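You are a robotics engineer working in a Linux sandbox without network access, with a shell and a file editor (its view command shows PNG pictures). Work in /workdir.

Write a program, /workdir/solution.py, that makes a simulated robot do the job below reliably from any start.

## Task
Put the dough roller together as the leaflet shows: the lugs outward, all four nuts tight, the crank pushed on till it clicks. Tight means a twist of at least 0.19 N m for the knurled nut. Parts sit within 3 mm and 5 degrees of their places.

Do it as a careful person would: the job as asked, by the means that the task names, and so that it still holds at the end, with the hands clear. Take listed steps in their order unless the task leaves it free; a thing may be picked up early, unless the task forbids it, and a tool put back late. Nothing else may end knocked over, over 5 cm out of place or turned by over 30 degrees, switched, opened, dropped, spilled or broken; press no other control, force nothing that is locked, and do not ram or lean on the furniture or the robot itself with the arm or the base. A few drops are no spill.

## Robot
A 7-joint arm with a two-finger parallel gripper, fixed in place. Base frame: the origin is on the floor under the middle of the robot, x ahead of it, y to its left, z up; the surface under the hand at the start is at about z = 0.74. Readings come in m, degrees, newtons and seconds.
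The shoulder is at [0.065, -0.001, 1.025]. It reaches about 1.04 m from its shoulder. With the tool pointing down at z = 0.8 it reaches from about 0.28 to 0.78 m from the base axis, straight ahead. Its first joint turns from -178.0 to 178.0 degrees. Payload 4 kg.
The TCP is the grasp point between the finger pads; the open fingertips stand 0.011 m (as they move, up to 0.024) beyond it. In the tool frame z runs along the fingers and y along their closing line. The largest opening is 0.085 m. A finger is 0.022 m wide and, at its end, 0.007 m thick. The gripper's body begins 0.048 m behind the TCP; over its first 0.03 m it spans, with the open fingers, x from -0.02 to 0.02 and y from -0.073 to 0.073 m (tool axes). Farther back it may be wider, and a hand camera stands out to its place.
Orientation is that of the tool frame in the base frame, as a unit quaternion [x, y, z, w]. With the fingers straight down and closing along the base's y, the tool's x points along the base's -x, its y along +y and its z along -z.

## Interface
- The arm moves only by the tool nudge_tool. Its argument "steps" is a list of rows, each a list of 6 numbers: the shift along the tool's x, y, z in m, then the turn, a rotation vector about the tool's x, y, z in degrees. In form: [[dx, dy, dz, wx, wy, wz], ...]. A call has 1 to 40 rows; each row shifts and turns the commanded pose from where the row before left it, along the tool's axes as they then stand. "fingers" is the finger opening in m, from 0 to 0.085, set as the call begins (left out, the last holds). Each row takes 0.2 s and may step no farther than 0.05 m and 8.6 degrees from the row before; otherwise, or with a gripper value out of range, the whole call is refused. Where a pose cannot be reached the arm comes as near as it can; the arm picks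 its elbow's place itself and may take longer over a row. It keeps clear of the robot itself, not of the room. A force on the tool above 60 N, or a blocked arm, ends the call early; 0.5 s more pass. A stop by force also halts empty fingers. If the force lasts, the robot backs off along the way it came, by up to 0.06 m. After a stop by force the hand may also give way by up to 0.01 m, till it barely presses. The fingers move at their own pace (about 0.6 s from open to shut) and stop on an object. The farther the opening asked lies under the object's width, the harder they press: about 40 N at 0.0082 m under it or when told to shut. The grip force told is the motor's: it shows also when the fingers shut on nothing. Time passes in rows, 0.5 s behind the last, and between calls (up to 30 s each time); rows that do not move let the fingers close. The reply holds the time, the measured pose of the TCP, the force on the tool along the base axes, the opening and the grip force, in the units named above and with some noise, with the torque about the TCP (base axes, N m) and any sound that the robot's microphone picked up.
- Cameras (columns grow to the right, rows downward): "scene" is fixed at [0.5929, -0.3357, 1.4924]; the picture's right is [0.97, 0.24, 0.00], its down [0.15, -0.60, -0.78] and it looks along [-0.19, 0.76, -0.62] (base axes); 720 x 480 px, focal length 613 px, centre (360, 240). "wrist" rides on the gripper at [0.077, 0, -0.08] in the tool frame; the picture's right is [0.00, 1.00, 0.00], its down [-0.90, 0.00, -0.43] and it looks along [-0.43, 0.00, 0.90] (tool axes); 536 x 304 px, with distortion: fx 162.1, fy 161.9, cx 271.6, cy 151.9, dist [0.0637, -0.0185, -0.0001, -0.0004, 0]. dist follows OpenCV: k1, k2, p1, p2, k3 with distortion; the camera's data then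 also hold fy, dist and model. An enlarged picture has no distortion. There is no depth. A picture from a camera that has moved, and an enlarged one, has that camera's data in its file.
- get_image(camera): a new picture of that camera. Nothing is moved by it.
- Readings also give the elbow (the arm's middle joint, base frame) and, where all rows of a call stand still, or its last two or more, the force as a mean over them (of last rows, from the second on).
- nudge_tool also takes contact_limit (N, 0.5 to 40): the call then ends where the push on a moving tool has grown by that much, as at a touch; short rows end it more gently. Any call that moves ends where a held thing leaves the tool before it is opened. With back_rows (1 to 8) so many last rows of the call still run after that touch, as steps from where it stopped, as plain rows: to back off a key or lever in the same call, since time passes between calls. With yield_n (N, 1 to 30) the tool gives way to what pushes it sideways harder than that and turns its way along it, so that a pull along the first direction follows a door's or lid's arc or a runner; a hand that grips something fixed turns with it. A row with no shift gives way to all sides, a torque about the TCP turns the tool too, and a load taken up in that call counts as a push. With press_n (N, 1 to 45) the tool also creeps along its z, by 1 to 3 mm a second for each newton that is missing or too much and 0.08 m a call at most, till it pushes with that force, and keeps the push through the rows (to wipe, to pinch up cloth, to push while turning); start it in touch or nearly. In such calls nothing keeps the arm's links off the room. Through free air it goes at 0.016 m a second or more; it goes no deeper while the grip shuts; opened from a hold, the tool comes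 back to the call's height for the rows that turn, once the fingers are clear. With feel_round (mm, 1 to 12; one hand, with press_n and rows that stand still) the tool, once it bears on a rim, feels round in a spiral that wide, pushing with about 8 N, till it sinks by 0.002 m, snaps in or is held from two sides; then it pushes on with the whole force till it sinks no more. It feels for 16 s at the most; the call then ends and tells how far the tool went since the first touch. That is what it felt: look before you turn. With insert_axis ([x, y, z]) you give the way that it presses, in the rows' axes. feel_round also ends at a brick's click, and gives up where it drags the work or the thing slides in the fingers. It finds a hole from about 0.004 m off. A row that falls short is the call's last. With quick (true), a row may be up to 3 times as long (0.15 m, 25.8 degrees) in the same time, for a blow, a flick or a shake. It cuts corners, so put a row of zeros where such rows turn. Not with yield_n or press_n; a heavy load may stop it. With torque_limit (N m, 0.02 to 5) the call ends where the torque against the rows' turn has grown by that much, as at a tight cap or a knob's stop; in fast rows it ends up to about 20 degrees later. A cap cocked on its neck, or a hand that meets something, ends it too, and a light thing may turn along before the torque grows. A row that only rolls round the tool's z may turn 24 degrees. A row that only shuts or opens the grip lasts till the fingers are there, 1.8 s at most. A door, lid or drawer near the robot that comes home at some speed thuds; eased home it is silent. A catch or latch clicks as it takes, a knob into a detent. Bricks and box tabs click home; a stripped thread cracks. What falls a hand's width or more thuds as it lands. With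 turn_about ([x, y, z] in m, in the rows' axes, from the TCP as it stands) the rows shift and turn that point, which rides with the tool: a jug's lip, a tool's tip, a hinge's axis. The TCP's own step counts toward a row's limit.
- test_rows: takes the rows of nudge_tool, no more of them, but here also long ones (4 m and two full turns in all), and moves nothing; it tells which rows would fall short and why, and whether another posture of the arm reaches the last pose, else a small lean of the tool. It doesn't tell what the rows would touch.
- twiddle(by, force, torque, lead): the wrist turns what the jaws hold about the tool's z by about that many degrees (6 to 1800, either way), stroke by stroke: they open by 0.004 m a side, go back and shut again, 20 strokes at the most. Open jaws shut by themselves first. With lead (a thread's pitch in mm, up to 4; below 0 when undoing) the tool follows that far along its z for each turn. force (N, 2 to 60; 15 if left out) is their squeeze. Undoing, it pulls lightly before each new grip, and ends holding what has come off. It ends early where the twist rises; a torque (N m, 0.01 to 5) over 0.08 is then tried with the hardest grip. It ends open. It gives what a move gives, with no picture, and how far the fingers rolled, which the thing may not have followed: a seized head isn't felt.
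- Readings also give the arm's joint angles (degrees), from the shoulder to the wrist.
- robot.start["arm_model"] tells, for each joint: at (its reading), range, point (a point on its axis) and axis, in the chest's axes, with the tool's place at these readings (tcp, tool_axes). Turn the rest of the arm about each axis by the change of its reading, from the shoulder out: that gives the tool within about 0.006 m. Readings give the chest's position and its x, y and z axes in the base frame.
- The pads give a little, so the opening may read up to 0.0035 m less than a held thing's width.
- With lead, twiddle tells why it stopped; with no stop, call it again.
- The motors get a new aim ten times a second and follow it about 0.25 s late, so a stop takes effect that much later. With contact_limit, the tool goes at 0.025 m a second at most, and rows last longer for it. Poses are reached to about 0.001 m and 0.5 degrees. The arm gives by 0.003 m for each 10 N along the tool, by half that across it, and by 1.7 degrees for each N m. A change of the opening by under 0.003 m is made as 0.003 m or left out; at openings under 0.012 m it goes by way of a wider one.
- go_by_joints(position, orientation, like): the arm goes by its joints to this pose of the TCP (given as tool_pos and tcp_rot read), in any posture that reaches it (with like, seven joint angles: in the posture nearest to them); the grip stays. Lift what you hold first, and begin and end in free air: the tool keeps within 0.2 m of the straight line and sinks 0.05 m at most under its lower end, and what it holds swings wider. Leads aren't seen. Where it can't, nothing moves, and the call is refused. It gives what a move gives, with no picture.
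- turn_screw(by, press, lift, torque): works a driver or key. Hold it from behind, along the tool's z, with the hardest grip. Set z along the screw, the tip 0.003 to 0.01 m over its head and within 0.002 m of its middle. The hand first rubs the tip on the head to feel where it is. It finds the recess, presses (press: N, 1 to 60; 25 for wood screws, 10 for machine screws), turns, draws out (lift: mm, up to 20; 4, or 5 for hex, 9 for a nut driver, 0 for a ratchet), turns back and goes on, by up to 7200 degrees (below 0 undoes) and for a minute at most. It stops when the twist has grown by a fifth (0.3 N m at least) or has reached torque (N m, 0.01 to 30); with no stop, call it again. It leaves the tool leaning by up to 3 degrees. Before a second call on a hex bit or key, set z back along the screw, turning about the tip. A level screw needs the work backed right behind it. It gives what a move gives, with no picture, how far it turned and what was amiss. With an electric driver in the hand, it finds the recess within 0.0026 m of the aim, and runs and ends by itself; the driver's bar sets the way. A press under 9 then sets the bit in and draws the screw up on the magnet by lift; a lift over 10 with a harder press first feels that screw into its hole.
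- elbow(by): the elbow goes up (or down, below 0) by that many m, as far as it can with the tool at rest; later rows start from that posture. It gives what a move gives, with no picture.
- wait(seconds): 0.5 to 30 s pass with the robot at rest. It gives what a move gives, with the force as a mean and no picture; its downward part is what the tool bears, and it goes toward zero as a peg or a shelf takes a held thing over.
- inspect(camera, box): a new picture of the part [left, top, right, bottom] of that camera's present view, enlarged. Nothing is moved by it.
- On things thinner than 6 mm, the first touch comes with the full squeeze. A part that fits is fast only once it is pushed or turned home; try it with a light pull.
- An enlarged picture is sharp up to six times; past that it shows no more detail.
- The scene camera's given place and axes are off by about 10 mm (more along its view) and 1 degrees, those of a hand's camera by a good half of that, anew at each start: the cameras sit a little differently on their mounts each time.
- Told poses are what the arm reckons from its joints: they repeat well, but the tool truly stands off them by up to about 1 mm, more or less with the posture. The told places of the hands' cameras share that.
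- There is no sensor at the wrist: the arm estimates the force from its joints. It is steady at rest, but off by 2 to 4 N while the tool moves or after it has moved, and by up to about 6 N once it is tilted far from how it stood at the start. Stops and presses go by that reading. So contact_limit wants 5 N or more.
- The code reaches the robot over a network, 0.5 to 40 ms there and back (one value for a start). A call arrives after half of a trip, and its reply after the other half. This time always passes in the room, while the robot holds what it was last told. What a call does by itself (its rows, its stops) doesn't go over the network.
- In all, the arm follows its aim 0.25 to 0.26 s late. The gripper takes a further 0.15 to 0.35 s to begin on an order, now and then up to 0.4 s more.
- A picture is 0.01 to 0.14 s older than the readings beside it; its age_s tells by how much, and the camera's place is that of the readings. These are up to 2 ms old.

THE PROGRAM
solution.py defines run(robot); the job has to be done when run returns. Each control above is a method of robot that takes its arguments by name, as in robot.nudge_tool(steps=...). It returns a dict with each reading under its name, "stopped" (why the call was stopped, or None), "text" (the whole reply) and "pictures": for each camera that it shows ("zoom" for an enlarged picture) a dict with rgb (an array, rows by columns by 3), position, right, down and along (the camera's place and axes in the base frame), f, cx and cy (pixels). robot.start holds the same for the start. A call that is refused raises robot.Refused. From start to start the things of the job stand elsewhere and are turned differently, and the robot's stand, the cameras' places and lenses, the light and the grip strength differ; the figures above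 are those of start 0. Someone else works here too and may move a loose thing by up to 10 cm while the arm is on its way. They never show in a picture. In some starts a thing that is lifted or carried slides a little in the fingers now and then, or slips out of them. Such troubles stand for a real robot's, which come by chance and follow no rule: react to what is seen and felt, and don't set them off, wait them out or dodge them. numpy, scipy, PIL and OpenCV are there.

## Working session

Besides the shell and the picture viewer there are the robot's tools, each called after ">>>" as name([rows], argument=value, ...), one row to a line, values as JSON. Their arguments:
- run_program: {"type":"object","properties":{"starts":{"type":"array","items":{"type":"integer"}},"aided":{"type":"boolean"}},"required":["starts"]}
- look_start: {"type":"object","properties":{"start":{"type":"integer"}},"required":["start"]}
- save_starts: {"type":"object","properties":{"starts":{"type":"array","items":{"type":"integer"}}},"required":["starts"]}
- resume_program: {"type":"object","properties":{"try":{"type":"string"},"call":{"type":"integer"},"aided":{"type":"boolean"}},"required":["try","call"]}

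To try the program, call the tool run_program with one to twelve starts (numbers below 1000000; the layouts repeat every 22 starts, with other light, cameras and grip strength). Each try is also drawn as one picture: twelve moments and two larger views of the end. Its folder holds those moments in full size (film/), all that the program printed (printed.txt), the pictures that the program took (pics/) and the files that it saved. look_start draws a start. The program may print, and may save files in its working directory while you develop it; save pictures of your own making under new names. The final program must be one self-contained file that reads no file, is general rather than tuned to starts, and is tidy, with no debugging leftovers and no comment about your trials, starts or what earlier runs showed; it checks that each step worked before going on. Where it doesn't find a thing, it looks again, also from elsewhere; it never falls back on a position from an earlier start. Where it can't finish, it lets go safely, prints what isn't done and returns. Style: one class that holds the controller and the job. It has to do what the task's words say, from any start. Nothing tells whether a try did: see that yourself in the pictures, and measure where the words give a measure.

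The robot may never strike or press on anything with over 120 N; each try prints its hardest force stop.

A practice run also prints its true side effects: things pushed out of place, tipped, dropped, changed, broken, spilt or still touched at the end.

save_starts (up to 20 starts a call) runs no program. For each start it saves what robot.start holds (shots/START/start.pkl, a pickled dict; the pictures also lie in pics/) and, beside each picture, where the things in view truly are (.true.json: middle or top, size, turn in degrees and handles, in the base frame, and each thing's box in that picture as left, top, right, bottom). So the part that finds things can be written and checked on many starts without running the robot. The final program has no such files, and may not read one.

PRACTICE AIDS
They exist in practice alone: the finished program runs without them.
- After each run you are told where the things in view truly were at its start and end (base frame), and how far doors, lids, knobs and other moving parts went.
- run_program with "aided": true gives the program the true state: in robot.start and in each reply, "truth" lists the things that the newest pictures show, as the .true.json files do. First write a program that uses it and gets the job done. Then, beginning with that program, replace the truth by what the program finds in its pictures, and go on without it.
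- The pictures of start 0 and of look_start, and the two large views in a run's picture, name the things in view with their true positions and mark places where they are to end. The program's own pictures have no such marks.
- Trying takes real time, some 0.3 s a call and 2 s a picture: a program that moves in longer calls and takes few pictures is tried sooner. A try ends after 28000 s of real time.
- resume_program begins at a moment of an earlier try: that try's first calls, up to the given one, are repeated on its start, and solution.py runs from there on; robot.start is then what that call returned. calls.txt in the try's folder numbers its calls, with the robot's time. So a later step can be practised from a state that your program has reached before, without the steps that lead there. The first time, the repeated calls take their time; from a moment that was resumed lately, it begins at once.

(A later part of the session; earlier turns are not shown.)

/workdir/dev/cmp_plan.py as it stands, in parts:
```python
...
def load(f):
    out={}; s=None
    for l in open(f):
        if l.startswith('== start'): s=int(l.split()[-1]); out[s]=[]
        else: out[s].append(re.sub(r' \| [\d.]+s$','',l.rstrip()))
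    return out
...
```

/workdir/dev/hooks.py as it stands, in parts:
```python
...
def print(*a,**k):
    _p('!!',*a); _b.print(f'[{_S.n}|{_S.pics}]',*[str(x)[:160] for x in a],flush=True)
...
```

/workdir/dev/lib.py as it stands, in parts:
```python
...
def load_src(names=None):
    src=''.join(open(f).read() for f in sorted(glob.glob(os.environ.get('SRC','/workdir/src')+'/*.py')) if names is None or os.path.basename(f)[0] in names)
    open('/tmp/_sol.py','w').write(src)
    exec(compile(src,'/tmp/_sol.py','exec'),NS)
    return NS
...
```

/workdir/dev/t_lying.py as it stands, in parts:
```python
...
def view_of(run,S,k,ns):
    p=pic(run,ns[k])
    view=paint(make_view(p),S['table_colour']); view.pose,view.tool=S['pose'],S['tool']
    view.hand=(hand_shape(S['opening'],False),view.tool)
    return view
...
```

```bash
cd /workdir && awk -F'[][|]' '$2>=570 && $2<=800' runs/031_start2020/log.txt | cut -c1-330 | head -120
```

```text
[577|144] recognise 3 ['nut'] [-76.0, 6.0, 210.0] [[0.55, 0.41, 0.39]] -> ('nut', '[-97.4, 29.7, 188.7] yaw -96.0 tilt 175.0', 'err [-0.2, 0.6, 4.0] yaw 174.0 vs 53.0 tilt 0') 1.8s
[577|144] searched; unfound set() [('leaflet', '[-362.7, 172.7, 0.3] yaw -9.1 tilt 0.0'), ('cradle', '[-256.0, -35.2, 0.0] yaw 0.8 tilt 0.0')]
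[577|144] choose nut STAGE w26 cost 3 at [-97.4, 29.7, 188.7] yaw -96.0 tilt 175.0 lean 6>-29 j4 25 j6 88 j7 1 38.6s
[580|146] recognise 1 ('spacer',) [-145.0, 195.0, 15.0] [[0.34, 0.23, 0.21]] -> None 0.2s
[583|147] sight_lying True [0.38, 0.32] [-97.4, 29.9, 189.2] yaw -92.2 tilt 175.0 err [0.1, 0.6, 4.5] yaw 177.7 vs 53.0 tilt 0
[587|147]    . nudge_tool 5 {} t 1275.4 F [-2.5, 0.1, -0.6] T [-0.19, 0.12, -0.25] op 0.0252 34.9 j [38.0, 68.0, -0.0, 11.0, -2.0, 98.0, 1.0] | stops so far: 1 / stopped in row 5: the arm was blocked
[587|147] !! nut: the hand did not get where it was to go (stopped in row 5: the arm was blocked; the commanded pose is now the measured one)
[588|147]    . nudge_tool 4 {} t 1277.3 F [-3.2, 0.5, -1.6] T [-0.4, -0.05, -0.17] op 0.0252 35.2 j [38.0, 68.0, -0.0, 9.0, -2.0, 99.0, 1.0] | stops so far: 2 / stopped in row 4: the arm was blocked
[588|147] !! backing out: the hand did not get where it was to go (stopped in row 4: the arm was blocked; the commanded pose is now the measured one)
[589|147]    . nudge_tool 4 {} t 1279.1 F [-2.7, 0.3, -2.8] T [-0.31, -0.05, -0.1] op 0.0252 35.1 j [38.0, 68.0, -0.0, 10.0, -2.0, 99.0, 1.0] | stops so far: 3 / stopped in row 4: the arm was blocked
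[589|147] !! backing out: the hand did not get where it was to go (stopped in row 4: the arm was blocked; the commanded pose is now the measured one)
[591|148] sight_held share 0.4 0.44 212 moved [2.7, 0.2, -0.6] -34.6 0.3s [-102.0, 35.6, 188.6] yaw -104.0 tilt 138.0 err [2.2, 2.2, 5.9] yaw 166.0 vs 53.0 tilt 0
[592|148]    . go_by_joints 0 {} t 1295.2 F [-2.4, 0.6, -5.1] T [-0.09, -0.22, -0.23] op 0.0 28.3 j [38.0, 65.0, 0.0, 15.0, -3.0, 100.0, -0.0] | stops so far: 3 / stopped: the held thing left the tool
[593|148] !! nut: the nut has left the fingers
[593|148] search ['nut'] mishap [-89.0, 4.0, -0.0]
[597|149] scan 4 -> 4 missing ['nut']
[614|155] recognise 3 ['nut'] [-99.0, 36.0, 132.0] [[0.26, 0.26, 0.25]] -> None 2.4s
[617|155] REFUSED go_by_joints it found no way there; nothing moved
[619|155] REFUSED go_by_joints it found no way there; nothing moved
[621|155] REFUSED go_by_joints it found no way there; nothing moved
[623|155] REFUSED go_by_joints it found no way there; nothing moved
[639|161] recognise 3 ['nut'] [33.0, -277.0, 10.0] [[0.01, 0.01, 0.0]] -> None 1.7s
[644|162] scan 4 -> 4 missing ['nut']
[661|168] recognise 3 ['nut'] [-146.0, -254.0, 10.0] [[0.0, 0.0, 0.0]] -> None 1.6s
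[666|169] scan 4 -> 4 missing ['nut']
[670|170] scan 4 -> 4 missing ['nut']
[675|172] recognise 1 ['nut'] [-200.0, 212.0, 10.0] [[0.0]] -> None 0.0s
[681|174] recognise 1 ['nut'] [304.0, 449.0, 10.0] [[0.13, 0.0]] -> None 0.0s
[686|175] scan 4 -> 4 missing ['nut']
[701|181] recognise 3 ['nut'] [-74.0, 4.0, 210.0] [[0.6, 0.41, 0.4]] -> ('nut', '[-97.0, 28.7, 188.3] yaw -94.3 tilt 179.7', 'err [-0.4, 0.3, 3.6] yaw 175.6 vs 53.0 tilt 0') 2.1s
[701|181] searched; unfound set() [('leaflet', '[-362.7, 172.7, 0.3] yaw -9.1 tilt 0.0'), ('cradle', '[-256.0, -35.2, 0.0] yaw 0.8 tilt 0.0')]
[701|181] choose nut STAGE w26 cost 0 at [-97.0, 28.7, 188.3] yaw -94.3 tilt 179.7 lean 10>-20 j4 34 j6 81 j7 35 39.5s
[704|183] recognise 1 ('spacer',) [-137.0, 271.0, 15.0] [[0.27, 0.27, 0.26]] -> None 0.1s
[707|184] sight_lying True [0.42, 0.42] [-97.4, 28.9, 189.1] yaw -97.2 tilt 179.7 err [-0.2, 0.7, 4.3] yaw 172.8 vs 53.0 tilt 0
[711|184]    . nudge_tool 5 {} t 1498.5 F [4.3, 2.0, 2.7] T [-0.12, 0.33, -0.1] op 0.0252 34.7 j [36.0, 61.0, -2.0, 26.0, -4.0, 87.0, 34.0] | stops so far: 4 / stopped in row 5: the arm was blocked
[711|184] !! nut: the hand did not get where it was to go (stopped in row 5: the arm was blocked; the commanded pose is now the measured one)
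[712|184]    . nudge_tool 4 {} t 1500.3 F [3.9, 2.6, -1.3] T [-0.06, 0.11, -0.22] op 0.0252 34.8 j [36.0, 61.0, -2.0, 25.0, -4.0, 88.0, 34.0] | stops so far: 5 / stopped in row 4: the arm was blocked
[712|184] !! backing out: the hand did not get where it was to go (stopped in row 4: the arm was blocked; the commanded pose is now the measured one)
[713|184]    . nudge_tool 4 {} t 1502.1 F [3.1, 2.1, -0.1] T [-0.14, 0.13, -0.09] op 0.0252 35.0 j [36.0, 61.0, -2.0, 26.0, -4.0, 88.0, 34.0] | stops so far: 6 / stopped in row 4: the arm was blocked
[713|184] !! backing out: the hand did not get where it was to go (stopped in row 4: the arm was blocked; the commanded pose is now the measured one)
[714|184]    . nudge_tool 5 {'contact_limit': 15.0} t 1505.2 F [2.6, 2.9, -3.6] T [-0.26, -0.15, -0.01] op 0.0252 34.6 j [36.0, 72.0, -1.0, 2.0, -5.0, 104.0, 33.0] | out of reach, approached as far as the arm can: row 3 (row 3: joint 4 at its end (1 is at the shoulder); short by 0.018 m and 0.0 degrees) / stops so far: 6 / stopp
[715|185] sight_held share 0.44 0.45 215 moved [-0.5, 0.1, 2.6] 3.5 0.3s [-96.6, 29.2, 187.6] yaw -94.6 tilt 177.0 err [-0.4, -0.1, 2.8] yaw 175.3 vs 53.0 tilt 0
[716|185]    . go_by_joints 0 {} t 1520.3 F [1.6, 1.0, -6.0] T [-0.16, 0.31, -0.06] op 0.0 27.4 j [39.0, 59.0, -1.0, 27.0, -2.0, 97.0, 17.0] | stops so far: 6 / stopped: the held thing left the tool
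[717|185] !! nut: the nut has left the fingers
[717|185] search ['nut'] mishap [-81.0, -33.0, -0.0]
[721|186] scan 4 -> 4 missing ['nut']
[736|192] recognise 3 ['nut'] [-97.0, 28.0, 190.0] [[0.74, 0.74, 0.74]] -> ('nut', '[-96.9, 28.8, 167.8] yaw -159.4 tilt 0.8', 'err [-0.3, 0.2, -1.0] yaw 110.5 vs 53.0 tilt 0') 2.3s
[736|192] searched; unfound set() [('leaflet', '[-362.7, 172.7, 0.3] yaw -9.1 tilt 0.0'), ('cradle', '[-256.0, -35.2, 0.0] yaw 0.8 tilt 0.0')]
[736|192] choose nut seat w26 cost 99 at [-96.9, 28.8, 167.8] yaw -159.4 tilt 0.8 lean 11>-52 j4 41 j6 74 j7 -3 26.2s
[739|194] recognise 1 ('spacer',) [-139.0, 257.0, 15.0] [[0.22, 0.18, 0.17]] -> None 0.1s
[742|195] sight_lying True [0.37, 0.36] [-97.1, 29.1, 168.3] yaw -153.9 tilt 0.8 err [-0.0, 0.4, -0.5] yaw 116.0 vs 53.0 tilt 0
[746|195]    . nudge_tool 5 {} t 1584.5 F [0.7, 2.2, 2.4] T [0.16, -0.02, -0.15] op 0.0252 35.0 j [39.0, 57.0, 0.0, 35.0, -0.0, 80.0, -3.0] | stops so far: 7 / stopped in row 5: the arm was blocked
[746|195] !! nut: the hand did not get where it was to go (stopped in row 5: the arm was blocked; the commanded pose is now the measured one)
[747|195]    . nudge_tool 5 {} t 1586.5 F [-0.2, 1.1, 1.8] T [0.31, -0.19, -0.24] op 0.0252 35.3 j [39.0, 58.0, 0.0, 34.0, -0.0, 81.0, -3.0] | stops so far: 8 / stopped in row 5: the arm was blocked
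[747|195] !! backing out: the hand did not get where it was to go (stopped in row 5: the arm was blocked; the commanded pose is now the measured one)
[748|195]    . nudge_tool 5 {} t 1588.5 F [1.0, 0.9, 0.8] T [0.19, -0.12, -0.2] op 0.0252 34.7 j [39.0, 57.0, 0.0, 34.0, -0.0, 80.0, -3.0] | stops so far: 9 / stopped in row 5: the arm was blocked
[748|195] !! backing out: the hand did not get where it was to go (stopped in row 5: the arm was blocked; the commanded pose is now the measured one)
[749|195]    . nudge_tool 5 {'contact_limit': 15.0} t 1590.7 F [1.1, 1.3, 0.3] T [-0.28, 0.13, 0.04] op 0.0252 34.3 j [39.0, 59.0, 0.0, 30.0, -0.0, 84.0, -3.0] | stops so far: 9 / stopped in row 2: touch
[750|196] sight_held share 0.54 0.56 164 moved [-0.4, -0.1, 1.7] 2.5 0.2s [-96.9, 28.4, 167.2] yaw -159.1 tilt 0.5 err [-0.7, 0.2, -1.5] yaw 110.8 vs 53.0 tilt 0
[751|196]    . go_by_joints 0 {} t 1592.5 F [-0.8, 1.6, -4.5] T [-0.26, -0.07, -0.1] op 0.0 28.2 j [37.0, 60.0, -2.0, 26.0, 0.0, 92.0, 10.0] | stops so far: 9 / stopped: the held thing left the tool
[752|196] !! nut: the nut has left the fingers
[756|197] sight_frame share 0.59 194 x [0.11, 0.1, 0.84, 0.53, -0.65, -0.46]
[756|197] sight_seated nut [0.64, 0.63, 0.59, 0.21, 0.22] ([-0.28, -0.1, 0.21], 0.48, 'err [-0.3, 0.7, -0.5] yaw 135.0 vs 53.0 tilt 0')
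[759|197] short 0.14 off [0.33, -0.59, 0.14] F [-1.2, 2.7, 0.4]
[760|197]    . twiddle 0 {'by': 360.0, 'force': 15.0, 'torque': 0.304, 'lead': 1.0} t 1616.2 F [-0.1, 1.6, 0.0] T [-0.24, 0.18, -0.28] op 0.0385 0.1 j [38.0, 59.0, 3.0, 30.0, -5.0, 84.0, -2.0] | stops so far: 9 / fingers rolled: 22.0 / strokes: 2 / stopped: the twist at the wrist rose to the torque asked for
[760|197] short 0.54 off [-0.47, -0.59, 0.54] F [-1.6, -0.1, -0.0]
[761|197]    . twiddle 0 {'by': 90.0, 'force': 15.0, 'torque': 0.456, 'lead': 1.0} t 1624.8 F [0.8, 1.2, -2.9] T [-0.14, 0.04, -0.22] op 0.0389 0.0 j [40.0, 59.0, 12.0, 29.0, -12.0, 85.0, -90.0] | stops so far: 9 / fingers rolled: 90.0 / strokes: 2
[761|197] short 1.04 off [-1.67, -0.79, 1.04] F [-1.2, 0.8, -2.9]
[763|197]    . twiddle 0 {'by': 360.0, 'force': 15.0, 'torque': 0.304, 'lead': 1.0} t 1637.2 F [0.5, 0.9, 0.4] T [-0.22, 0.17, 0.04] op 0.0389 0.1 j [40.0, 61.0, 12.0, 26.0, -13.0, 88.0, -93.0] | stops so far: 9 / fingers rolled: 1.0 / strokes: 2 / stopped: the twist at the wrist rose to the torque asked for
[763|197] short -0.26 off [-0.77, -0.39, -0.26] F [-0.9, 0.5, 0.4]
[764|197]    . twiddle 0 {'by': 90.0, 'force': 15.0, 'torque': 0.456, 'lead': 1.0} t 1653.1 F [0.8, 1.9, -0.1] T [-0.37, 0.21, -0.16] op 0.0396 0.0 j [40.0, 62.0, 14.0, 25.0, -15.0, 89.0, -121.0] | stops so far: 9 / fingers rolled: 90.0 / strokes: 2
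[768|198] sight_frame share 0.76 156 x [0.06, -0.19, -0.03, -0.05, -0.16, -0.26]
[768|198] sight_seated nut [0.68, 0.68, 0.2, 0.19, 0.2] ([0.0, 0.05, -0.56], 0.84, 'err [-0.1, 0.4, -1.3] yaw 135.0 vs 51.0 tilt 0')
[768|198] == fitted nut clock 1656.4
[768|198] choose nut seat w26 cost 2 at [118.4, -173.0, -0.0] yaw 90.1 tilt 0.0 lean 0>-95 j4 110 j6 30 j7 -3 0.8s
[775|200] sight_lying True [0.64, 0.65] [117.6, -172.2, 1.0] yaw 88.6 tilt 0.0 err [0.4, 0.9, 0.4] yaw -1.5 vs 105.0 tilt 0
[780|201] sight_held share 0.59 0.6 167 moved [-0.8, -0.0, 1.1] 1.5 0.3s [117.2, -171.7, 40.6] yaw 90.1 tilt 1.4 err [-0.2, 0.2, -1.0] yaw 0.1 vs 105.0 tilt 0
[780|201] route 34 0.3s [33.0, 34.0, 0.0, 109.0, -1.0, 37.0, -2.0] [42.0, 59.0, 0.0, 22.0, 1.0, 100.0, 78.0]
[782|201]    . elbow j [35.0, 44.0, -13.0, 86.0, 11.0, 52.0, 22.0] -> [35.0, 44.0, -12.0, 86.0, 11.0, 52.0, 22.0] tool moved [-1.0, 0.3, 0.0] None
[784|201]    . elbow j [41.0, 57.0, -21.0, 58.0, 20.0, 69.0, 53.0] -> [46.0, 55.0, -10.0, 58.0, 10.0, 68.0, 58.0] tool moved [0.6, 0.2, 0.5] None
[786|201]    . elbow j [45.0, 61.0, -11.0, 23.0, 11.0, 97.0, 71.0] -> [45.0, 61.0, -11.0, 23.0, 11.0, 97.0, 71.0] tool moved [0.1, 0.0, 0.0] None
[788|201]    . elbow j [40.0, 59.0, -11.0, 22.0, 11.0, 99.0, 76.0] -> [40.0, 59.0, -11.0, 22.0, 11.0, 99.0, 76.0] tool moved [0.0, 0.1, 0.2] None
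[788|201] carried t 13.1 j [40.0, 59.0, -11.0, 22.0, 11.0, 99.0, 76.0] miss [0.0006, 0.4251]
[790|202] sight_held share 0.67 0.67 167 moved [-0.3, -0.0, 0.5] -1.2 0.3s [-97.1, -28.8, 185.3] yaw 180.0 tilt 1.0 err [-0.0, -0.4, -1.4] yaw 90.0 vs -165.0 tilt 1
[790|202] sight_frame share 0.73 80 x [0.25, -0.09, 0.54, -0.06, -0.18, 0.02]
[791|202] settled [-0.31, 0.03, -0.51] 0.08 lean 0>-154 j4 28 j6 94 j7 78
[791|202] short 17.49 off [-0.31, 0.03, 17.49] F [0.8, 0.7, 2.0]
[792|202] short 4.49 off [0.1, 0.14, 4.49] F [-2.4, 1.7, 2.0]
[793|202]    . twiddle 0 {'by': 360.0, 'force': 15.0, 'torque': 0.304, 'lead': 1.0} t 1719.7 F [0.4, -0.3, 1.7] T [-0.01, 0.13, -0.06] op 0.0385 0.1 j [45.0, 58.0, 13.0, 31.0, -11.0, 91.0, -98.0] | stops so far: 9 / fingers rolled: 360.0 / strokes: 3
[793|202] short 3.49 off [-0.6, -0.06, 3.49] F [0.3, 0.4, 1.7]
[794|202]    . twiddle 0 {'by': 360.0, 'force': 15.0, 'torque': 0.304, 'lead': 1.0} t 1752.0 F [-0.8, -0.9, 2.0] T [0.1, 0.04, -0.04] op 0.0385 0.1 j [44.0, 58.0, 12.0, 32.0, -10.0, 90.0, -98.0] | stops so far: 9 / fingers rolled: 360.0 / strokes: 3
[794|202] short 1.89 off [0.2, 0.04, 1.89] F [0.9, -0.8, 2.0]
[795|202]    . twiddle 0 {'by': 360.0, 'force': 15.0, 'torque': 0.304, 'lead': 1.0} t 1784.0 F [2.6, 0.9, -0.8] T [-0.17, 0.41, 0.17] op 0.0385 0.0 j [45.0, 57.0, 11.0, 34.0, -10.0, 89.0, -99.0] | stops so far: 9 / fingers rolled: 360.0 / strokes: 3
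[795|202] short 1.09 off [0.4, 0.04, 1.09] F [-0.9, 2.6, -0.8]
[796|202]    . twiddle 0 {'by': 360.0, 'force': 15.0, 'torque': 0.304, 'lead': 1.0} t 1816.4 F [0.7, -0.4, 2.4] T [0.11, 0.04, 0.0] op 0.0385 0.1 j [45.0, 57.0, 11.0, 34.0, -9.0, 88.0, -99.0] | stops so far: 9 / fingers rolled: 360.0 / strokes: 3
[796|202] short 1.19 off [0.2, -0.16, 1.19] F [0.4, 0.7, 2.4]
[797|202]    . twiddle 0 {'by': 360.0, 'force': 15.0, 'torque': 0.304, 'lead': 1.0} t 1848.1 F [-0.3, 1.5, -0.2] T [-0.31, -0.05, -0.08] op 0.0385 0.1 j [45.0, 56.0, 11.0, 36.0, -9.0, 87.0, -99.0] | stops so far: 9 / fingers rolled: 360.0 / strokes: 3
[797|202] short -0.01 off [-0.1, 0.44, -0.01] F [-1.5, -0.3, -0.2]
[798|202]    . twiddle 0 {'by': 360.0, 'force': 15.0, 'torque': 0.304, 'lead': 1.0} t 1880.8 F [1.6, 1.6, 1.3] T [-0.27, 0.29, -0.02] op 0.0385 0.1 j [45.0, 56.0, 11.0, 37.0, -9.0, 86.0, -99.0] | stops so far: 9 / fingers rolled: 360.0 / strokes: 3
[798|202] short -0.61 off [0.4, -0.36, -0.61] F [-1.6, 1.6, 1.3]
[799|202]    . twiddle 0 {'by': 360.0, 'force': 15.0, 'torque': 0.304, 'lead': 1.0} t 1892.9 F [-0.3, 1.3, 0.6] T [-0.22, 0.05, -0.26] op 0.0385 0.0 j [45.0, 56.0, 14.0, 36.0, -12.0, 87.0, -116.0] | stops so far: 9 / fingers rolled: 11.0 / strokes: 2 / stopped: the twist at the wrist rose to the torque asked for
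[799|202] short -0.41 off [0.6, -0.06, -0.41] F [-1.3, -0.3, 0.6]
[800|202]    . twiddle 0 {'by': 90.0, 'force': 15.0, 'torque': 0.456, 'lead': 1.0} t 1922.9 F [0.1, -0.8, 1.5] T [0.16, 0.15, 0.01] op 0.0385 0.1 j [45.0, 56.0, 11.0, 35.0, -10.0, 88.0, -101.0] | stops so far: 9 / fingers rolled: 58.0 / strokes: 4 / stopped: the twist at the wrist rose to the torque asked for
```

```bash
cd /workdir && awk -F'[][|]' '$2>=90 && $2<=160 || $2>=330 && $2<=440' runs/031_start2034/log.txt | cut -c1-330 | head -120
```

```text
[ 90| 43] recognise 1 ('nut',) [-471.0, -144.0, 15.0] [[0.65, 0.0]] -> ('nut', '[-471.8, -144.1, 0.3] yaw 90.3 tilt 0.0', 'err [0.3, 0.7, -0.8] yaw 0.2 vs 1.0 tilt 0') 0.0s
[ 91| 44] recognise 1 ('nut',) [-683.0, -104.0, 15.0] [[0.2, 0.0]] -> None 0.0s
[ 92| 45] recognise 1 ('nut',) [-670.0, -136.0, 15.0] [[0.2, 0.0]] -> None 0.0s
[ 92| 45] scan 14 -> 15 missing []
[ 92| 45] searched; unfound set() [('leaflet', '[-254.4, 200.3, 0.6] yaw 8.4 tilt 0.0'), ('cradle', '[-326.5, 2.3, 0.4] yaw -1.9 tilt 0.0')]
[ 92| 45] choose bush seat w15 cost 22 at [205.9, 26.7, -0.1] yaw -122.7 tilt 0.0 lean 10>-123 j4 55 j6 54 j7 29 1.9s
[ 96| 47] recognise 1 ('driving roller', 'idle roller') [-84.0, 353.0, 15.0] [[0.29, 0.26, 0.16], [0.43, 0.29, 0.27]] -> None 0.8s
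[ 99| 48] sight_lying True [0.8, 0.8, 0.8, 0.64] [206.0, 24.7, 0.5] yaw -122.9 tilt 0.0 err [22.6, 5.5, -0.4] yaw 147.0 vs 148.0 tilt 0
[101| 48]    . nudge_tool 12 {'contact_limit': 8.0} t 123.8 F [2.4, 0.0, 1.9] T [-0.12, 0.31, -0.04] op 0.0272 0.0 j [-60.0, 62.0, -1.0, 55.0, -5.0, 54.0, 29.0] | stopped in row 12: touch
[102| 48]    . nudge_tool 5 {'contact_limit': 8.0} t 125.2 F [3.5, 1.4, 2.6] T [-0.3, 0.48, -0.14] op 0.0272 0.1 j [-60.0, 62.0, -1.0, 55.0, -5.0, 54.0, 29.0] | stopped in row 4: touch
[102| 48] !! bush: the hand did not get where it was to go (stopped in row 4: the force on the tool changed by as much as was asked; the commanded pose now lies on the row's line, as far along as the tool got)
[104| 48] choose bush seat w15 cost 30 at [206.0, 24.7, 0.5] yaw -122.9 tilt 0.0 lean 25>-123 j4 77 j6 28 j7 51 2.0s
[108| 50] recognise 1 ('driving roller', 'idle roller') [-82.0, 352.0, 15.0] [[0.37, 0.27, 0.25], [0.44, 0.29, 0.28]] -> None 0.8s
[109| 51] recognise 1 ('bush',) [221.0, -28.0, 15.0] [[0.82, 0.58, 0.24]] -> ('bush', '[223.2, -23.6, -0.3] yaw -123.9 tilt 0.0', 'err [0.3, -0.5, -1.1] yaw 146.0 vs 146.0 tilt 0') 0.1s
[109| 51] choose bush seat w15 cost 23 at [223.2, -23.6, -0.3] yaw -123.9 tilt 0.0 lean 10>-124 j4 58 j6 52 j7 33 1.9s
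[112| 53] recognise 1 ('driving roller', 'idle roller') [-82.0, 350.0, 15.0] [[0.27, 0.27, 0.23], [0.3, 0.29, 0.26]] -> None 0.6s
[115| 54] sight_lying True [0.82, 0.82, 0.82, 0.64] [224.0, -22.4, 0.6] yaw -123.8 tilt 0.0 err [1.5, -1.3, -0.3] yaw 146.1 vs 146.0 tilt 0
[120| 55] sight_held share 0.83 0.84 316 moved [-0.7, -0.3, -0.1] 0.1 0.2s [223.9, -22.8, 40.6] yaw -124.0 tilt 0.3 err [1.2, -0.1, -0.2] yaw 146.0 vs 146.0 tilt 0
[120| 55] route 58 2.4s [-63.0, 58.0, 0.0, 56.0, -6.0, 57.0, 32.0] [-30.0, 23.0, 0.0, 96.0, 10.0, 57.0, -65.0]
[124| 55]    . elbow j [-42.0, 26.0, 18.0, 124.0, -11.0, 24.0, -10.0] -> [-42.0, 26.0, 18.0, 124.0, -11.0, 24.0, -10.0] tool moved [0.1, 0.0, 0.1] None
[126| 55]    . elbow j [-6.0, 25.0, 33.0, 123.0, -10.0, 31.0, -46.0] -> [-17.0, 23.0, 18.0, 122.0, 2.0, 30.0, -58.0] tool moved [0.2, 0.1, -0.9] None
[128| 55]    . elbow j [-10.0, 22.0, 19.0, 100.0, 2.0, 55.0, -64.0] -> [-10.0, 22.0, 19.0, 100.0, 2.0, 55.0, -64.0] tool moved [-0.2, -0.2, 0.3] None
[130| 55]    . elbow j [-16.0, 23.0, 20.0, 96.0, 1.0, 56.0, -56.0] -> [-16.0, 23.0, 20.0, 96.0, 1.0, 56.0, -56.0] tool moved [0.0, 0.0, -0.1] None
[130| 55] carried t 21.0 j [-16.0, 23.0, 20.0, 96.0, 1.0, 56.0, -56.0] miss [0.0006, 0.5189]
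[132| 56] sight_held share 0.83 0.83 316 moved [0.0, -0.1, -0.0] -0.1 0.3s [-96.8, -0.2, 159.9] yaw 180.0 tilt 0.2 err [0.6, -0.5, -1.0] yaw 89.9 vs 90.0 tilt 0
[132| 56] sight_frame share 0.79 254 x [-0.09, -0.12, -0.1, 0.09, 1.19, 0.04]
[133| 56] settled [0.12, -0.26, 0.34] 0.08 lean 10>-180 j4 99 j6 52 j7 -66
[133| 56] short 90.34 off [0.12, -0.26, 90.34] F [2.0, 0.3, 1.6]
[134| 56] short 0.34 off [-0.21, -0.04, 0.34] F [2.1, -0.1, 6.2]
[138| 57] sight_frame share 0.67 278 x [0.07, -0.31, -0.13, -0.29, 1.59, -0.1]
[138| 57] sight_seated bush [0.75, 0.75, 0.75, 0.74, 0.56, 0.57, 0.29, 0.3] ([-0.35, -0.22, 0.19], 0.74, 'err [0.6, -0.0, -0.8] yaw 89.9 vs 90.0 tilt 0')
[138| 57] == fitted bush clock 188.2
[138| 57] choose bush seat w15 cost 46 at [211.4, -188.1, -0.2] yaw 13.0 tilt 0.0 lean 5>13 j4 37 j6 78 j7 -4 3.6s
[145| 59] sight_lying True [0.82, 0.82, 0.82, 0.69] [212.1, -188.3, 0.3] yaw 13.1 tilt 0.0 err [1.1, -0.7, -0.5] yaw -77.0 vs -77.0 tilt 0
[150| 60] sight_held share 0.87 0.87 137 moved [-0.3, -0.6, 0.4] -0.1 0.2s [211.0, -188.4, 40.0] yaw 13.1 tilt 0.3 err [1.0, 0.3, -0.9] yaw -77.0 vs -78.0 tilt 0
[150| 60] route 29 0.2s [-73.0, 68.0, 0.0, 34.0, -0.0, 83.0, -4.0] [-56.0, 58.0, 0.0, 29.0, -3.0, 97.0, -35.0]
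[151| 60]    . nudge_tool 10 {} t 213.7 F [1.1, 0.2, 0.1] T [-0.21, 0.12, 0.03] op 0.0 30.7 j [-69.0, 68.0, 1.0, 31.0, -2.0, 85.0, -9.0] | stopped in row 4: the held thing left the tool
[152| 60] !! bush: the bush has left the fingers
[154| 60] search ['bush'] mishap [231.0, -141.0, -0.0]
[158| 61] scan 13 -> 13 missing ['bush']
[330| 98] sight_frame share 0.75 314 x [0.03, 0.03, -0.02, -0.26, 0.34, -0.06]
[330| 98] sight_seated idle roller [0.7, 0.69, 0.67, 0.41, 0.38, 0.38, 0.33, 0.4] ([0.26, -0.08, -0.03], 0.79, 'err [0.6, 0.6, 0.1] yaw -90.1 vs -180.0 tilt 90')
[330| 98] == fitted idle roller clock 532.5
[330| 98] choose pressure block seat w15 cost 19 at [72.9, -182.7, -0.1] yaw 177.3 tilt 0.0 lean 0>-32 j4 97 j6 39 j7 -27 1.7s
[337|100] sight_lying True [0.79, 0.79, 0.79, 0.63] [73.0, -182.0, -0.1] yaw 177.3 tilt 0.0 err [1.0, -0.2, -1.0] yaw 87.2 vs 87.0 tilt 0
[342|101] sight_held share 0.81 0.81 303 moved [0.7, -0.2, -0.4] 0.0 0.2s [73.1, -182.1, 40.9] yaw 177.4 tilt 0.2 err [0.9, -1.2, -0.9] yaw 87.3 vs 87.0 tilt 0
[342|101] route 39 0.3s [-66.0, 40.0, 0.0, 96.0, 0.0, 44.0, -27.0] [-36.0, 26.0, 0.0, 89.0, 0.0, 65.0, -54.0]
[346|101] carried t 10.4 j [-34.0, 26.0, 3.0, 89.0, -1.0, 65.0, -53.0] miss [0.0005, 0.3016]
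[348|102] sight_held share 0.86 0.86 305 moved [0.1, -0.1, -0.1] 0.2 0.4s [-96.8, 0.0, 163.2] yaw 179.9 tilt 0.5 err [0.9, -0.5, -0.8] yaw 89.8 vs 89.0 tilt 0
[348|102] sight_frame share 0.85 164 x [0.23, 0.0, -0.07, 0.01, 0.33, 0.12]
[353|102] settled [0.22, 0.08, -0.3] 0.41 lean 0>-167 j4 92 j6 61 j7 -54
[353|102] short 26.7 off [0.22, 0.08, 26.7] F [0.8, 2.2, -0.5]
[354|102]    . nudge_tool 8 {'contact_limit': 6.0} t 575.3 F [0.2, -0.2, 1.6] T [0.11, 0.01, 0.06] op 0.0148 42.8 j [-34.0, 30.0, 4.0, 94.0, -2.0, 56.0, -52.0] | stopped in row 8: touch
[354|102] short 0.4 off [0.21, 0.09, 0.4] F [0.2, 0.2, 1.6]
[358|103] sight_frame share 0.79 212 x [0.08, -0.12, -0.11, 0.09, 0.66, 0.05]
[358|103] sight_seated pressure block [0.93, 0.95, 0.94, 0.18, 0.23, 0.23, 0.14, 0.95] ([0.3, -0.03, 0.2], 0.92, 'err [0.8, -0.7, -0.7] yaw 89.8 vs 90.0 tilt 0')
[358|103] == fitted pressure block clock 578.8
[358|103] choose pressure block STAGE w44 cost 48 at [154.7, 133.3, -0.1] yaw -110.3 tilt 0.0 lean 10>160 j4 18 j6 79 j7 -68 2.9s
[365|105] sight_lying True [0.8, 0.8, 0.8, 0.59] [154.4, 132.3, -0.7] yaw -110.3 tilt 0.0 err [0.4, 0.2, -1.6] yaw 159.6 vs 160.0 tilt 0
[370|106] sight_held share 0.68 0.73 297 moved [-0.5, -0.3, -0.6] -1.0 0.3s [154.6, 132.1, 40.1] yaw -110.1 tilt 0.9 err [1.1, -0.2, -0.8] yaw 159.8 vs 160.0 tilt 0
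[370|106] route None 15.4s [-44.0, 76.0, 0.0, 16.0, 9.0, 84.0, -67.0] [-65.0, 34.0, 0.0, 107.0, 2.0, 28.0, -7.0]
[373|106]    . nudge_tool 19 {} t 626.6 F [0.0, 0.2, 1.3] T [-0.15, -0.06, 0.03] op 0.0036 2.6 j [-64.0, 30.0, 2.0, 105.0, 1.0, 33.0, -5.0] | heard: thud / stopped in row 15: the held thing left the tool
[374|106] !! pressure block: the pressure block has left the fingers
[375|106] search ['pressure block'] mishap [47.0, -176.0, -0.0]
[379|107] scan 7 -> 7 missing ['pressure block']
[396|113] recognise 3 ['pressure block'] [26.0, -176.0, 22.0] [[0.74, 0.55, 0.53]] -> ('pressure block', '[31.1, -164.6, 18.4] yaw -48.7 tilt 90.1', 'err [0.8, -0.5, -0.4] yaw -138.8 vs -139.0 tilt 90') 6.1s
[396|113] searched; unfound set() [('leaflet', '[-254.4, 200.3, 0.6] yaw 8.4 tilt 0.0'), ('cradle', '[-326.5, 2.3, 0.4] yaw -1.9 tilt 0.0')]
[396|113] choose pressure block STAGE w44 cost 60 at [31.1, -164.6, 18.4] yaw -48.7 tilt 90.1 lean 40>-139 j4 139 j6 -44 j7 3 1.6s
[403|115] sight_lying True [0.83, 0.83, 0.83, 0.63] [30.9, -164.1, 18.5] yaw -48.7 tilt 90.1 err [1.2, -0.3, -0.3] yaw -138.8 vs -139.0 tilt 90
[408|116] sight_held share 0.82 0.82 173 moved [0.1, -0.4, 0.1] -0.2 0.2s [30.9, -164.3, 58.4] yaw -48.7 tilt 89.9 err [1.1, -0.2, -0.4] yaw -138.8 vs -139.0 tilt 90
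[408|116] route None 0.0s [-77.0, 37.0, 0.0, 139.0, 31.0, -36.0, -3.0] [-91.0, 58.0, 0.0, 78.0, -42.0, 79.0, -37.0]
[410|116]    . go_by_joints 0 {} t 693.2 F [0.3, 0.3, 2.5] T [-0.28, 0.16, 0.1] op 0.0236 2.3 j [-80.0, 40.0, 5.0, 58.0, -34.0, 104.0, -56.0] | heard: thud / stopped: the held thing left the tool
[411|116]    . nudge_tool 1 {'fingers': 0.044} t 694.5 F [0.1, -0.3, 1.4] T [-0.2, 0.08, 0.17] op 0.0445 0.1 j [-80.0, 40.0, 5.0, 58.0, -34.0, 104.0, -56.0] | heard: thud
[411|116] !! pressure block: the pressure block has left the fingers
[411|116] search ['pressure block'] mishap [53.0, -161.0, -0.0]
[415|117] scan 7 -> 7 missing ['pressure block']
[419|118] scan 7 -> 7 missing ['pressure block']
[423|119] scan 7 -> 7 missing ['pressure block']
[427|120] scan 7 -> 7 missing ['pressure block']
[431|121] scan 7 -> 7 missing ['pressure block']
[435|122] scan 7 -> 7 missing ['pressure block']
[439|123] scan 7 -> 7 missing ['pressure block']
```

```bash
cd /workdir && awk -F'[][|]' '$2>=490 && $2<=577' runs/031_start2020/log.txt | cut -c1-300 | tail -60; ls runs/031_start2020/ | grep -n "o13[0-9]\|o14[0-4]"
```

```text
[490|113] recognise 1 ('nut',) [470.0, 446.0, 15.0] [[0.08, 0.0]] -> None 0.0s
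[490|113] scan 4 -> 4 missing ['nut']
[495|115] recognise 1 ('spacer',) [-144.0, 192.0, 15.0] [[0.32, 0.31, 0.23]] -> None 0.2s
[496|116] recognise 1 ('nut',) [-147.0, 170.0, 15.0] [[0.51, 0.0]] -> None 0.0s
[496|116] scan 4 -> 4 missing ['nut']
[501|118] recognise 1 ('driving roller', 'idle roller') [-146.0, 264.0, 15.0] [[0.31, 0.28, 0.28], [0.35, 0.31, 0.31]] -> None 0.8s
[502|119] recognise 1 ('spacer',) [-146.0, 264.0, 15.0] [[0.2, 0.2, 0.06]] -> None 0.1s
[502|119] scan 4 -> 4 missing ['nut']
[507|120] scan 4 -> 4 missing ['nut']
[512|122] recognise 1 ('driving roller', 'idle roller') [-661.0, -69.0, 15.0] [[0.29, 0.28, 0.28], [0.3, 0.27, 0.26]] -> None 0.8s
[513|123] recognise 1 ('driving roller', 'idle roller') [-660.0, 111.0, 15.0] [[0.23, 0.23, 0.22], [0.29, 0.27, 0.22]] -> None 0.7s
[514|124] recognise 1 ('nut',) [-674.0, -138.0, 15.0] [[0.0, 0.0]] -> None 0.0s
[514|124] scan 4 -> 4 missing ['nut']
[519|125] scan 4 -> 4 missing ['nut']
[523|126] scan 4 -> 4 missing ['nut']
[526|127] scan 4 -> 4 missing ['nut']
[530|128] scan 4 -> 4 missing ['nut']
[534|129] scan 4 -> 4 missing ['nut']
[539|131] recognise 1 ['nut'] [-183.0, 211.0, 10.0] [[0.0]] -> None 0.0s
[557|137] recognise 3 ['nut'] [33.0, 10.0, 10.0] [[0.0]] -> None 0.6s
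[562|138] scan 4 -> 4 missing ['nut']
[577|144] recognise 3 ['nut'] [-76.0, 6.0, 210.0] [[0.55, 0.41, 0.39]] -> ('nut', '[-97.4, 29.7, 188.7] yaw -96.0 tilt 175.0', 'err [-0.2, 0.6, 4.0] yaw 174.0 vs 53.0 tilt 0') 1.8s
[577|144] searched; unfound set() [('leaflet', '[-362.7, 172.7, 0.3] yaw -9.1 tilt 0.0'), ('cradle', '[-256.0, -35.2, 0.0] yaw 0.8 tilt 0.0')]
[577|144] choose nut STAGE w26 cost 3 at [-97.4, 29.7, 188.7] yaw -96.0 tilt 175.0 lean 6>-29 j4 25 j6 88 j7 1 38.6s
62:o144_id0.jpg
63:o144_id1.jpg
64:o144_id2.jpg
```

```bash
cd /workdir && grep -n "nut" runs/031_start2020/log.txt | awk -F'[][|]' '$2<=495' | cut -c1-280 | tail -50; grep -n "== fitted" runs/031_start2020/log.txt
```

```text
3:[ 35|  9] search ['bush', 'driving roller', 'spacer', 'idle roller', 'pressure block', 'bridge', 'nut', 'crank'] mishap False
10:[ 48| 19] recognise 1 ('nut',) [60.0, -108.0, 15.0] [[0.54, 0.0]] -> ('nut', '[61.9, -108.9, -0.1] yaw 90.0 tilt 0.0', 'err [-1.2, -0.4, -0.7] yaw -0.0 vs 33.0 tilt 0') 0.0s
11:[ 49| 20] recognise 1 ('nut',) [-663.0, -102.0, 15.0] [[0.22, 0.0]] -> None 0.0s
12:[ 49| 20] scan 0 -> 4 missing ['bush', 'spacer', 'pressure block', 'bridge', 'nut', 'crank']
20:[ 61| 29] recognise 1 ('nut',) [76.0, 129.0, 15.0] [[0.58, 0.0]] -> ('nut', '[75.2, 129.7, 0.1] yaw 90.2 tilt 0.0', 'err [0.3, 0.1, -0.7] yaw 0.2 vs 100.0 tilt 0') 0.0s
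21:[ 62| 30] recognise 1 ('nut',) [149.0, 104.0, 15.0] [[0.6, 0.0]] -> ('nut', '[147.8, 104.0, 0.2] yaw 90.0 tilt 0.0', 'err [0.6, -0.5, -0.6] yaw -0.1 vs 4.0 tilt 0') 0.0s
22:[ 62| 30] scan 4 -> 13 missing ['bush', 'nut']
25:[ 69| 34] recognise 1 ('nut',) [52.0, -38.0, 15.0] [[0.13, 0.0]] -> None 0.0s
26:[ 69| 34] scan 13 -> 14 missing ['nut']
29:[ 76| 38] recognise 1 ('nut',) [117.0, -173.0, 15.0] [[0.64, 0.0]] -> ('nut', '[118.4, -173.0, -0.0] yaw 90.1 tilt 0.0', 'err [-0.4, 0.1, -0.6] yaw 0.1 vs 105.0 tilt 0') 0.0s
239:[428|100] choose nut seat w26 cost 93 at [61.9, -108.9, -0.1] yaw 90.0 tilt 0.0 lean 10>-60 j4 105 j6 23 j7 -7 79.0s
270:[472|105] sight_seated nut [0.59, 0.6, 0.6, 0.28, 0.27] None
271:[472|105] search ['nut'] mishap False
273:[479|108] recognise 1 ('nut',) [-665.0, -102.0, 15.0] [[0.22, 0.0]] -> None 0.0s
274:[479|108] scan 4 -> 4 missing ['nut']
275:[483|109] scan 4 -> 4 missing ['nut']
276:[488|111] recognise 1 ('nut',) [86.0, 447.0, 15.0] [[0.12, 0.0]] -> None 0.0s
277:[489|112] recognise 1 ('nut',) [240.0, 446.0, 15.0] [[0.1, 0.0]] -> None 0.0s
278:[490|113] recognise 1 ('nut',) [470.0, 446.0, 15.0] [[0.08, 0.0]] -> None 0.0s
279:[490|113] scan 4 -> 4 missing ['nut']
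57:[125| 47] == fitted bush clock 210.2
74:[155| 53] == fitted bush clock 273.4
98:[187| 59] == fitted driving roller clock 346.4
119:[225| 64] == fitted spacer clock 419.6
135:[254| 69] == fitted spacer clock 467.7
154:[283| 75] == fitted idle roller clock 515.4
173:[315| 80] == fitted pressure block clock 566.1
201:[369| 88] == fitted pressure block clock 663.6
219:[397| 95] == fitted bridge clock 709.9
238:[428|100] == fitted bridge clock 758.2
372:[768|198] == fitted nut clock 1656.4
404:[804|203] == fitted nut clock 1926.4
436:[838|208] == fitted nut clock 2219.7
478:[896|216] == fitted nut clock 2554.7
495:[925|221] == fitted crank clock 2603.0
```

```bash
cd /workdir && sed -n 239,272p runs/031_start2020/log.txt | cut -c1-300; ls runs/031_start2020/ | grep "o10[0-9]"
```

```text
[428|100] choose nut seat w26 cost 93 at [61.9, -108.9, -0.1] yaw 90.0 tilt 0.0 lean 10>-60 j4 105 j6 23 j7 -7 79.0s
[435|102] sight_lying True [0.66, 0.67] [61.5, -107.9, 0.1] yaw 95.8 tilt 0.0 err [-0.3, -0.0, -0.5] yaw 5.8 vs 33.0 tilt 0
[440|103] sight_held share 0.59 0.6 164 moved [-0.7, -0.0, 0.7] -0.0 0.3s [61.7, -108.6, 39.0] yaw 90.0 tilt 0.1 err [-0.9, -0.2, -1.6] yaw -0.1 vs 33.0 tilt 0
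[440|103] route 33 0.5s [35.0, 38.0, 0.0, 104.0, 2.0, 29.0, -6.0] [36.0, 59.0, 0.0, 23.0, -6.0, 91.0, 39.0]
[443|103]    . elbow j [43.0, 59.0, -13.0, 45.0, 8.0, 68.0, 23.0] -> [43.0, 59.0, -13.0, 45.0, 8.0, 68.0, 23.0] tool moved [0.0, 0.2, 0.3] None
[445|103]    . elbow j [36.0, 59.0, -14.0, 27.0, 7.0, 86.0, 32.0] -> [36.0, 59.0, -14.0, 27.0, 7.0, 86.0, 32.0] tool moved [0.3, 0.3, -0.6] None
[447|103]    . elbow j [33.0, 59.0, -14.0, 24.0, 6.0, 90.0, 36.0] -> [33.0, 59.0, -14.0, 24.0, 6.0, 90.0, 36.0] tool moved [-0.2, 0.1, -0.2] None
[447|103] carried t 12.0 j [33.0, 59.0, -14.0, 24.0, 6.0, 90.0, 36.0] miss [0.0009, 0.556]
[449|104] sight_held share 0.65 0.65 163 moved [0.2, 0.0, -0.2] 0.1 0.2s [-97.2, 29.2, 186.6] yaw 134.6 tilt 0.2 err [0.0, 0.6, -1.1] yaw 44.5 vs 78.0 tilt 0
[449|104] sight_frame share 0.59 123 x [-0.12, 0.09, 0.63, 0.74, -0.27, -0.67]
[453|104] settled [-0.18, -0.11, -0.22] 0.14 lean 10>-15 j4 30 j6 85 j7 39
[453|104] short 17.78 off [-0.18, -0.11, 17.78] F [-0.7, 0.7, 5.4]
[454|104] short 4.48 off [0.22, -0.3, 4.48] F [0.8, -1.2, 5.2]
[455|104]    . twiddle 0 {'by': 360.0, 'force': 15.0, 'torque': 0.304, 'lead': 1.0} t 850.7 F [2.8, 2.6, 2.1] T [-0.37, 0.43, -0.14] op 0.0385 0.0 j [40.0, 57.0, 13.0, 35.0, -17.0, 81.0, -137.0] | fingers rolled: 360.0 / strokes: 3
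[455|104] short 4.78 off [0.22, -0.7, 4.78] F [-2.6, 2.8, 2.1]
[456|104]    . twiddle 0 {'by': 360.0, 'force': 15.0, 'torque': 0.304, 'lead': 1.0} t 882.7 F [-0.1, 1.2, 1.7] T [-0.21, 0.13, -0.15] op 0.0385 0.0 j [40.0, 56.0, 14.0, 36.0, -18.0, 80.0, -136.0] | fingers rolled: 360.0 / strokes: 3
[456|104] short 6.38 off [0.62, -0.9, 6.38] F [-1.2, -0.1, 1.7]
[458|104]    . twiddle 0 {'by': 360.0, 'force': 15.0, 'torque': 0.304, 'lead': 1.0} t 915.6 F [0.9, 1.2, -0.2] T [-0.27, 0.24, -0.17] op 0.0385 0.0 j [40.0, 56.0, 14.0, 36.0, -18.0, 80.0, -136.0] | fingers rolled: 360.0 / strokes: 3
[458|104] short 4.68 off [0.62, -1.1, 4.68] F [-1.2, 0.9, -0.2]
[460|104]    . twiddle 0 {'by': 360.0, 'force': 15.0, 'torque': 0.304, 'lead': 1.0} t 948.8 F [0.7, 0.8, 3.3] T [-0.14, 0.24, -0.11] op 0.0385 0.0 j [40.0, 56.0, 15.0, 37.0, -18.0, 79.0, -136.0] | fingers rolled: 360.0 / strokes: 3
[460|104] short 2.28 off [1.82, -0.4, 2.28] F [-0.8, 0.7, 3.3]
[462|104]    . twiddle 0 {'by': 360.0, 'force': 15.0, 'torque': 0.304, 'lead': 1.0} t 981.6 F [1.8, 2.3, -0.6] T [-0.37, 0.42, -0.18] op 0.0385 0.1 j [40.0, 56.0, 15.0, 36.0, -18.0, 80.0, -136.0] | fingers rolled: 360.0 / strokes: 3
[462|104] short 1.28 off [0.02, -0.9, 1.28] F [-2.3, 1.8, -0.6]
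[464|104]    . twiddle 0 {'by': 360.0, 'force': 15.0, 'torque': 0.304, 'lead': 1.0} t 1032.7 F [0.0, 1.9, -0.5] T [-0.32, -0.08, -0.28] op 0.0389 0.1 j [38.0, 56.0, 9.0, 37.0, -13.0, 78.0, -101.0] | fingers rolled: 320.0 / strokes: 5 / stopped: the twist at the wrist rose to the torque asked for
[464|104] short 1.48 off [0.32, -1.1, 1.48] F [-1.9, -0.0, -0.5]
[466|104]    . twiddle 0 {'by': 90.0, 'force': 15.0, 'torque': 0.456, 'lead': 1.0} t 1051.7 F [1.1, 0.8, 0.6] T [-0.12, 0.21, -0.23] op 0.0389 0.1 j [40.0, 57.0, 14.0, 35.0, -18.0, 81.0, -134.0] | fingers rolled: 90.0 / strokes: 2
[466|104] short 0.68 off [0.02, -0.6, 0.68] F [-0.8, 1.1, 0.6]
[467|104]    . twiddle 0 {'by': 360.0, 'force': 15.0, 'torque': 0.304, 'lead': 1.0} t 1072.8 F [-0.3, 0.5, 1.5] T [-0.06, -0.03, -0.07] op 0.0392 0.0 j [33.0, 58.0, -12.0, 35.0, 5.0, 79.0, 29.0] | fingers rolled: 2.0 / strokes: 2 / stopped: the twist at the wrist rose to the torque asked for
[467|104] short -0.12 off [-0.08, -0.6, -0.12] F [-0.5, -0.3, 1.5]
[468|104]    . twiddle 0 {'by': 90.0, 'force': 15.0, 'torque': 0.456, 'lead': 1.0} t 1086.4 F [-0.5, 2.2, 1.0] T [-0.39, 0.02, -0.05] op 0.0382 0.0 j [34.0, 57.0, -7.0, 36.0, 1.0, 78.0, -4.0] | fingers rolled: 29.0 / strokes: 2 / stopped: the twist at the wrist rose to the torque asked for
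[472|105] sight_frame share 0.67 127 x [0.11, 0.09, -0.26, -0.16, -0.38, 0.19]
[472|105] sight_seated nut [0.59, 0.6, 0.6, 0.28, 0.27] None
[472|105] search ['nut'] mishap False
[478|107] recognise 1 ('driving roller', 'idle roller') [-658.0, 2.0, 15.0] [[0.25, 0.24, 0.2], [0.35, 0.28, 0.22]] -> None 0.6s
o100_seated.jpg
o102_lying.jpg
o103_held.jpg
o104_frame.jpg
o105_seated.jpg
```

View /workdir/runs/031_start2020/o105_seated.jpg

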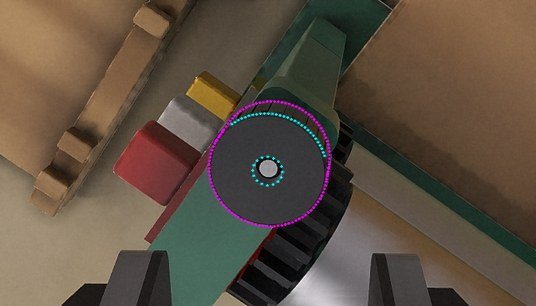

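```bash
cd /workdir && cat dev/t_crank.py | head -40; cat > dev/t_col.py <<'E'
import sys,pickle; sys.path.insert(0,'/workdir/dev')
from lib import *
globals().update(load_src())
from t_lying import view_of
run=sys.argv[1]; d='runs/'+run; SS=pickle.load(open(d+'/states.pkl','rb'))
ns=sorted({int(os.path.basename(g).split('_')[0]) for g in glob.glob(d+'/pics/*.png')})
rows=[]
for k in map(int,sys.argv[2:]):
    v=view_of(run,SS[k],k,ns); print(k,'table',np.round(SS[k]['table_colour'],2),'->',np.round(v.table,2),v.rgb[150,290],v.rgb[200,270])
    g=lambda a:np.dstack([(a*255).astype(np.uint8)]*3)
    rows.append(np.hstack([v.rgb,g(v.colours[...,4]),g(v.colours[...,3])]))
from PIL import Image
Image.fromarray(np.vstack(rows)).save('dev/m.png')
E
python3 dev/t_col.py 031_start2020 105 197 198
```

```text
import sys,pickle,time,re; sys.path.insert(0,'/workdir/dev')
from lib import *
globals().update(load_src())
class Fake: pass
def case(run,k):
    d=glob.glob(f'/workdir/runs/{run}*')[0]
    S=pickle.load(open(d+'/states.pkl','rb'))[k]
    ns=sorted({int(os.path.basename(g).split('_')[0]) for g in glob.glob(d+'/pics/*.png')})
    p=pic(run,ns[k])
    r=Fake(); r.start=pickle.load(open('shots/0/start.pkl','rb')); job=DoughRollerJob(r)
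    job.fixed=[thing(*e) for e in S['fixed']]; job.loose=[thing(*e) for e in S['loose']]; job.frame=job.fixed[0]; job.table=S['table']
    def picture(points=None):
        view=paint(make_view(p),S['table_colour']); view.pose,view.tool=S['pose'],S['tool']
        view.hand=(hand_shape(S['opening'],False),view.tool); view.blockers=[view.hand]+job.obstacles(); job.view=view
        return view
    job.picture=picture
    pose,entry=seats_for('crank')[0]
    goal=job.seat_goal('crank',pose,entry)[0]
    return job,Record(goal=goal)
if __name__=='__main__':
  ims=[]
  for d in sorted(glob.glob('runs/029_*')+glob.glob('runs/027_*')):
    for l in open(d+'/log.txt'):
        m=re.match(r'\[\s*\d+\|\s*(\d+)\] sight_seated crank',l)
        if m:
            run=os.path.basename(d); k=int(m[1])
            job,put=case(run,k); t=time.time()
            part,wrong=job.sight_seated('crank',put)
            view=job.view; shape=shape_of('crank')
            cm=[colour_match(shape,put.goal.seat@tw,view) for tw in twins('crank')]
            order=np.argsort(cm)[::-1][:5]
            rel=part and inverse(put.goal.seat)@part.pose
            print(run,k,'top',[(int(i*10),round(cm[i],2)) for i in order],'->',part and (np.round(rel[:3,3]*1000,1).tolist(),round(np.degrees(np.arctan2(rel[2,1],rel[1,1])),1),round(colour_match(shape,part.pose,view),2)),f'{time.time()-t:.1f}s',flush=True)
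105 table [ 0.12 -0.21  4.84] -> [ 0.11 -0.19  4.51] [59 57 59] [61 60 61]
197 table [ 0.12 -0.21  4.81] -> [ 0.11 -0.2   4.61] [54 54 57] [59 57 60]
198 table [ 0.12 -0.21  4.81] -> [ 0.12 -0.22  4.85] [47 48 49] [53 53 54]
```

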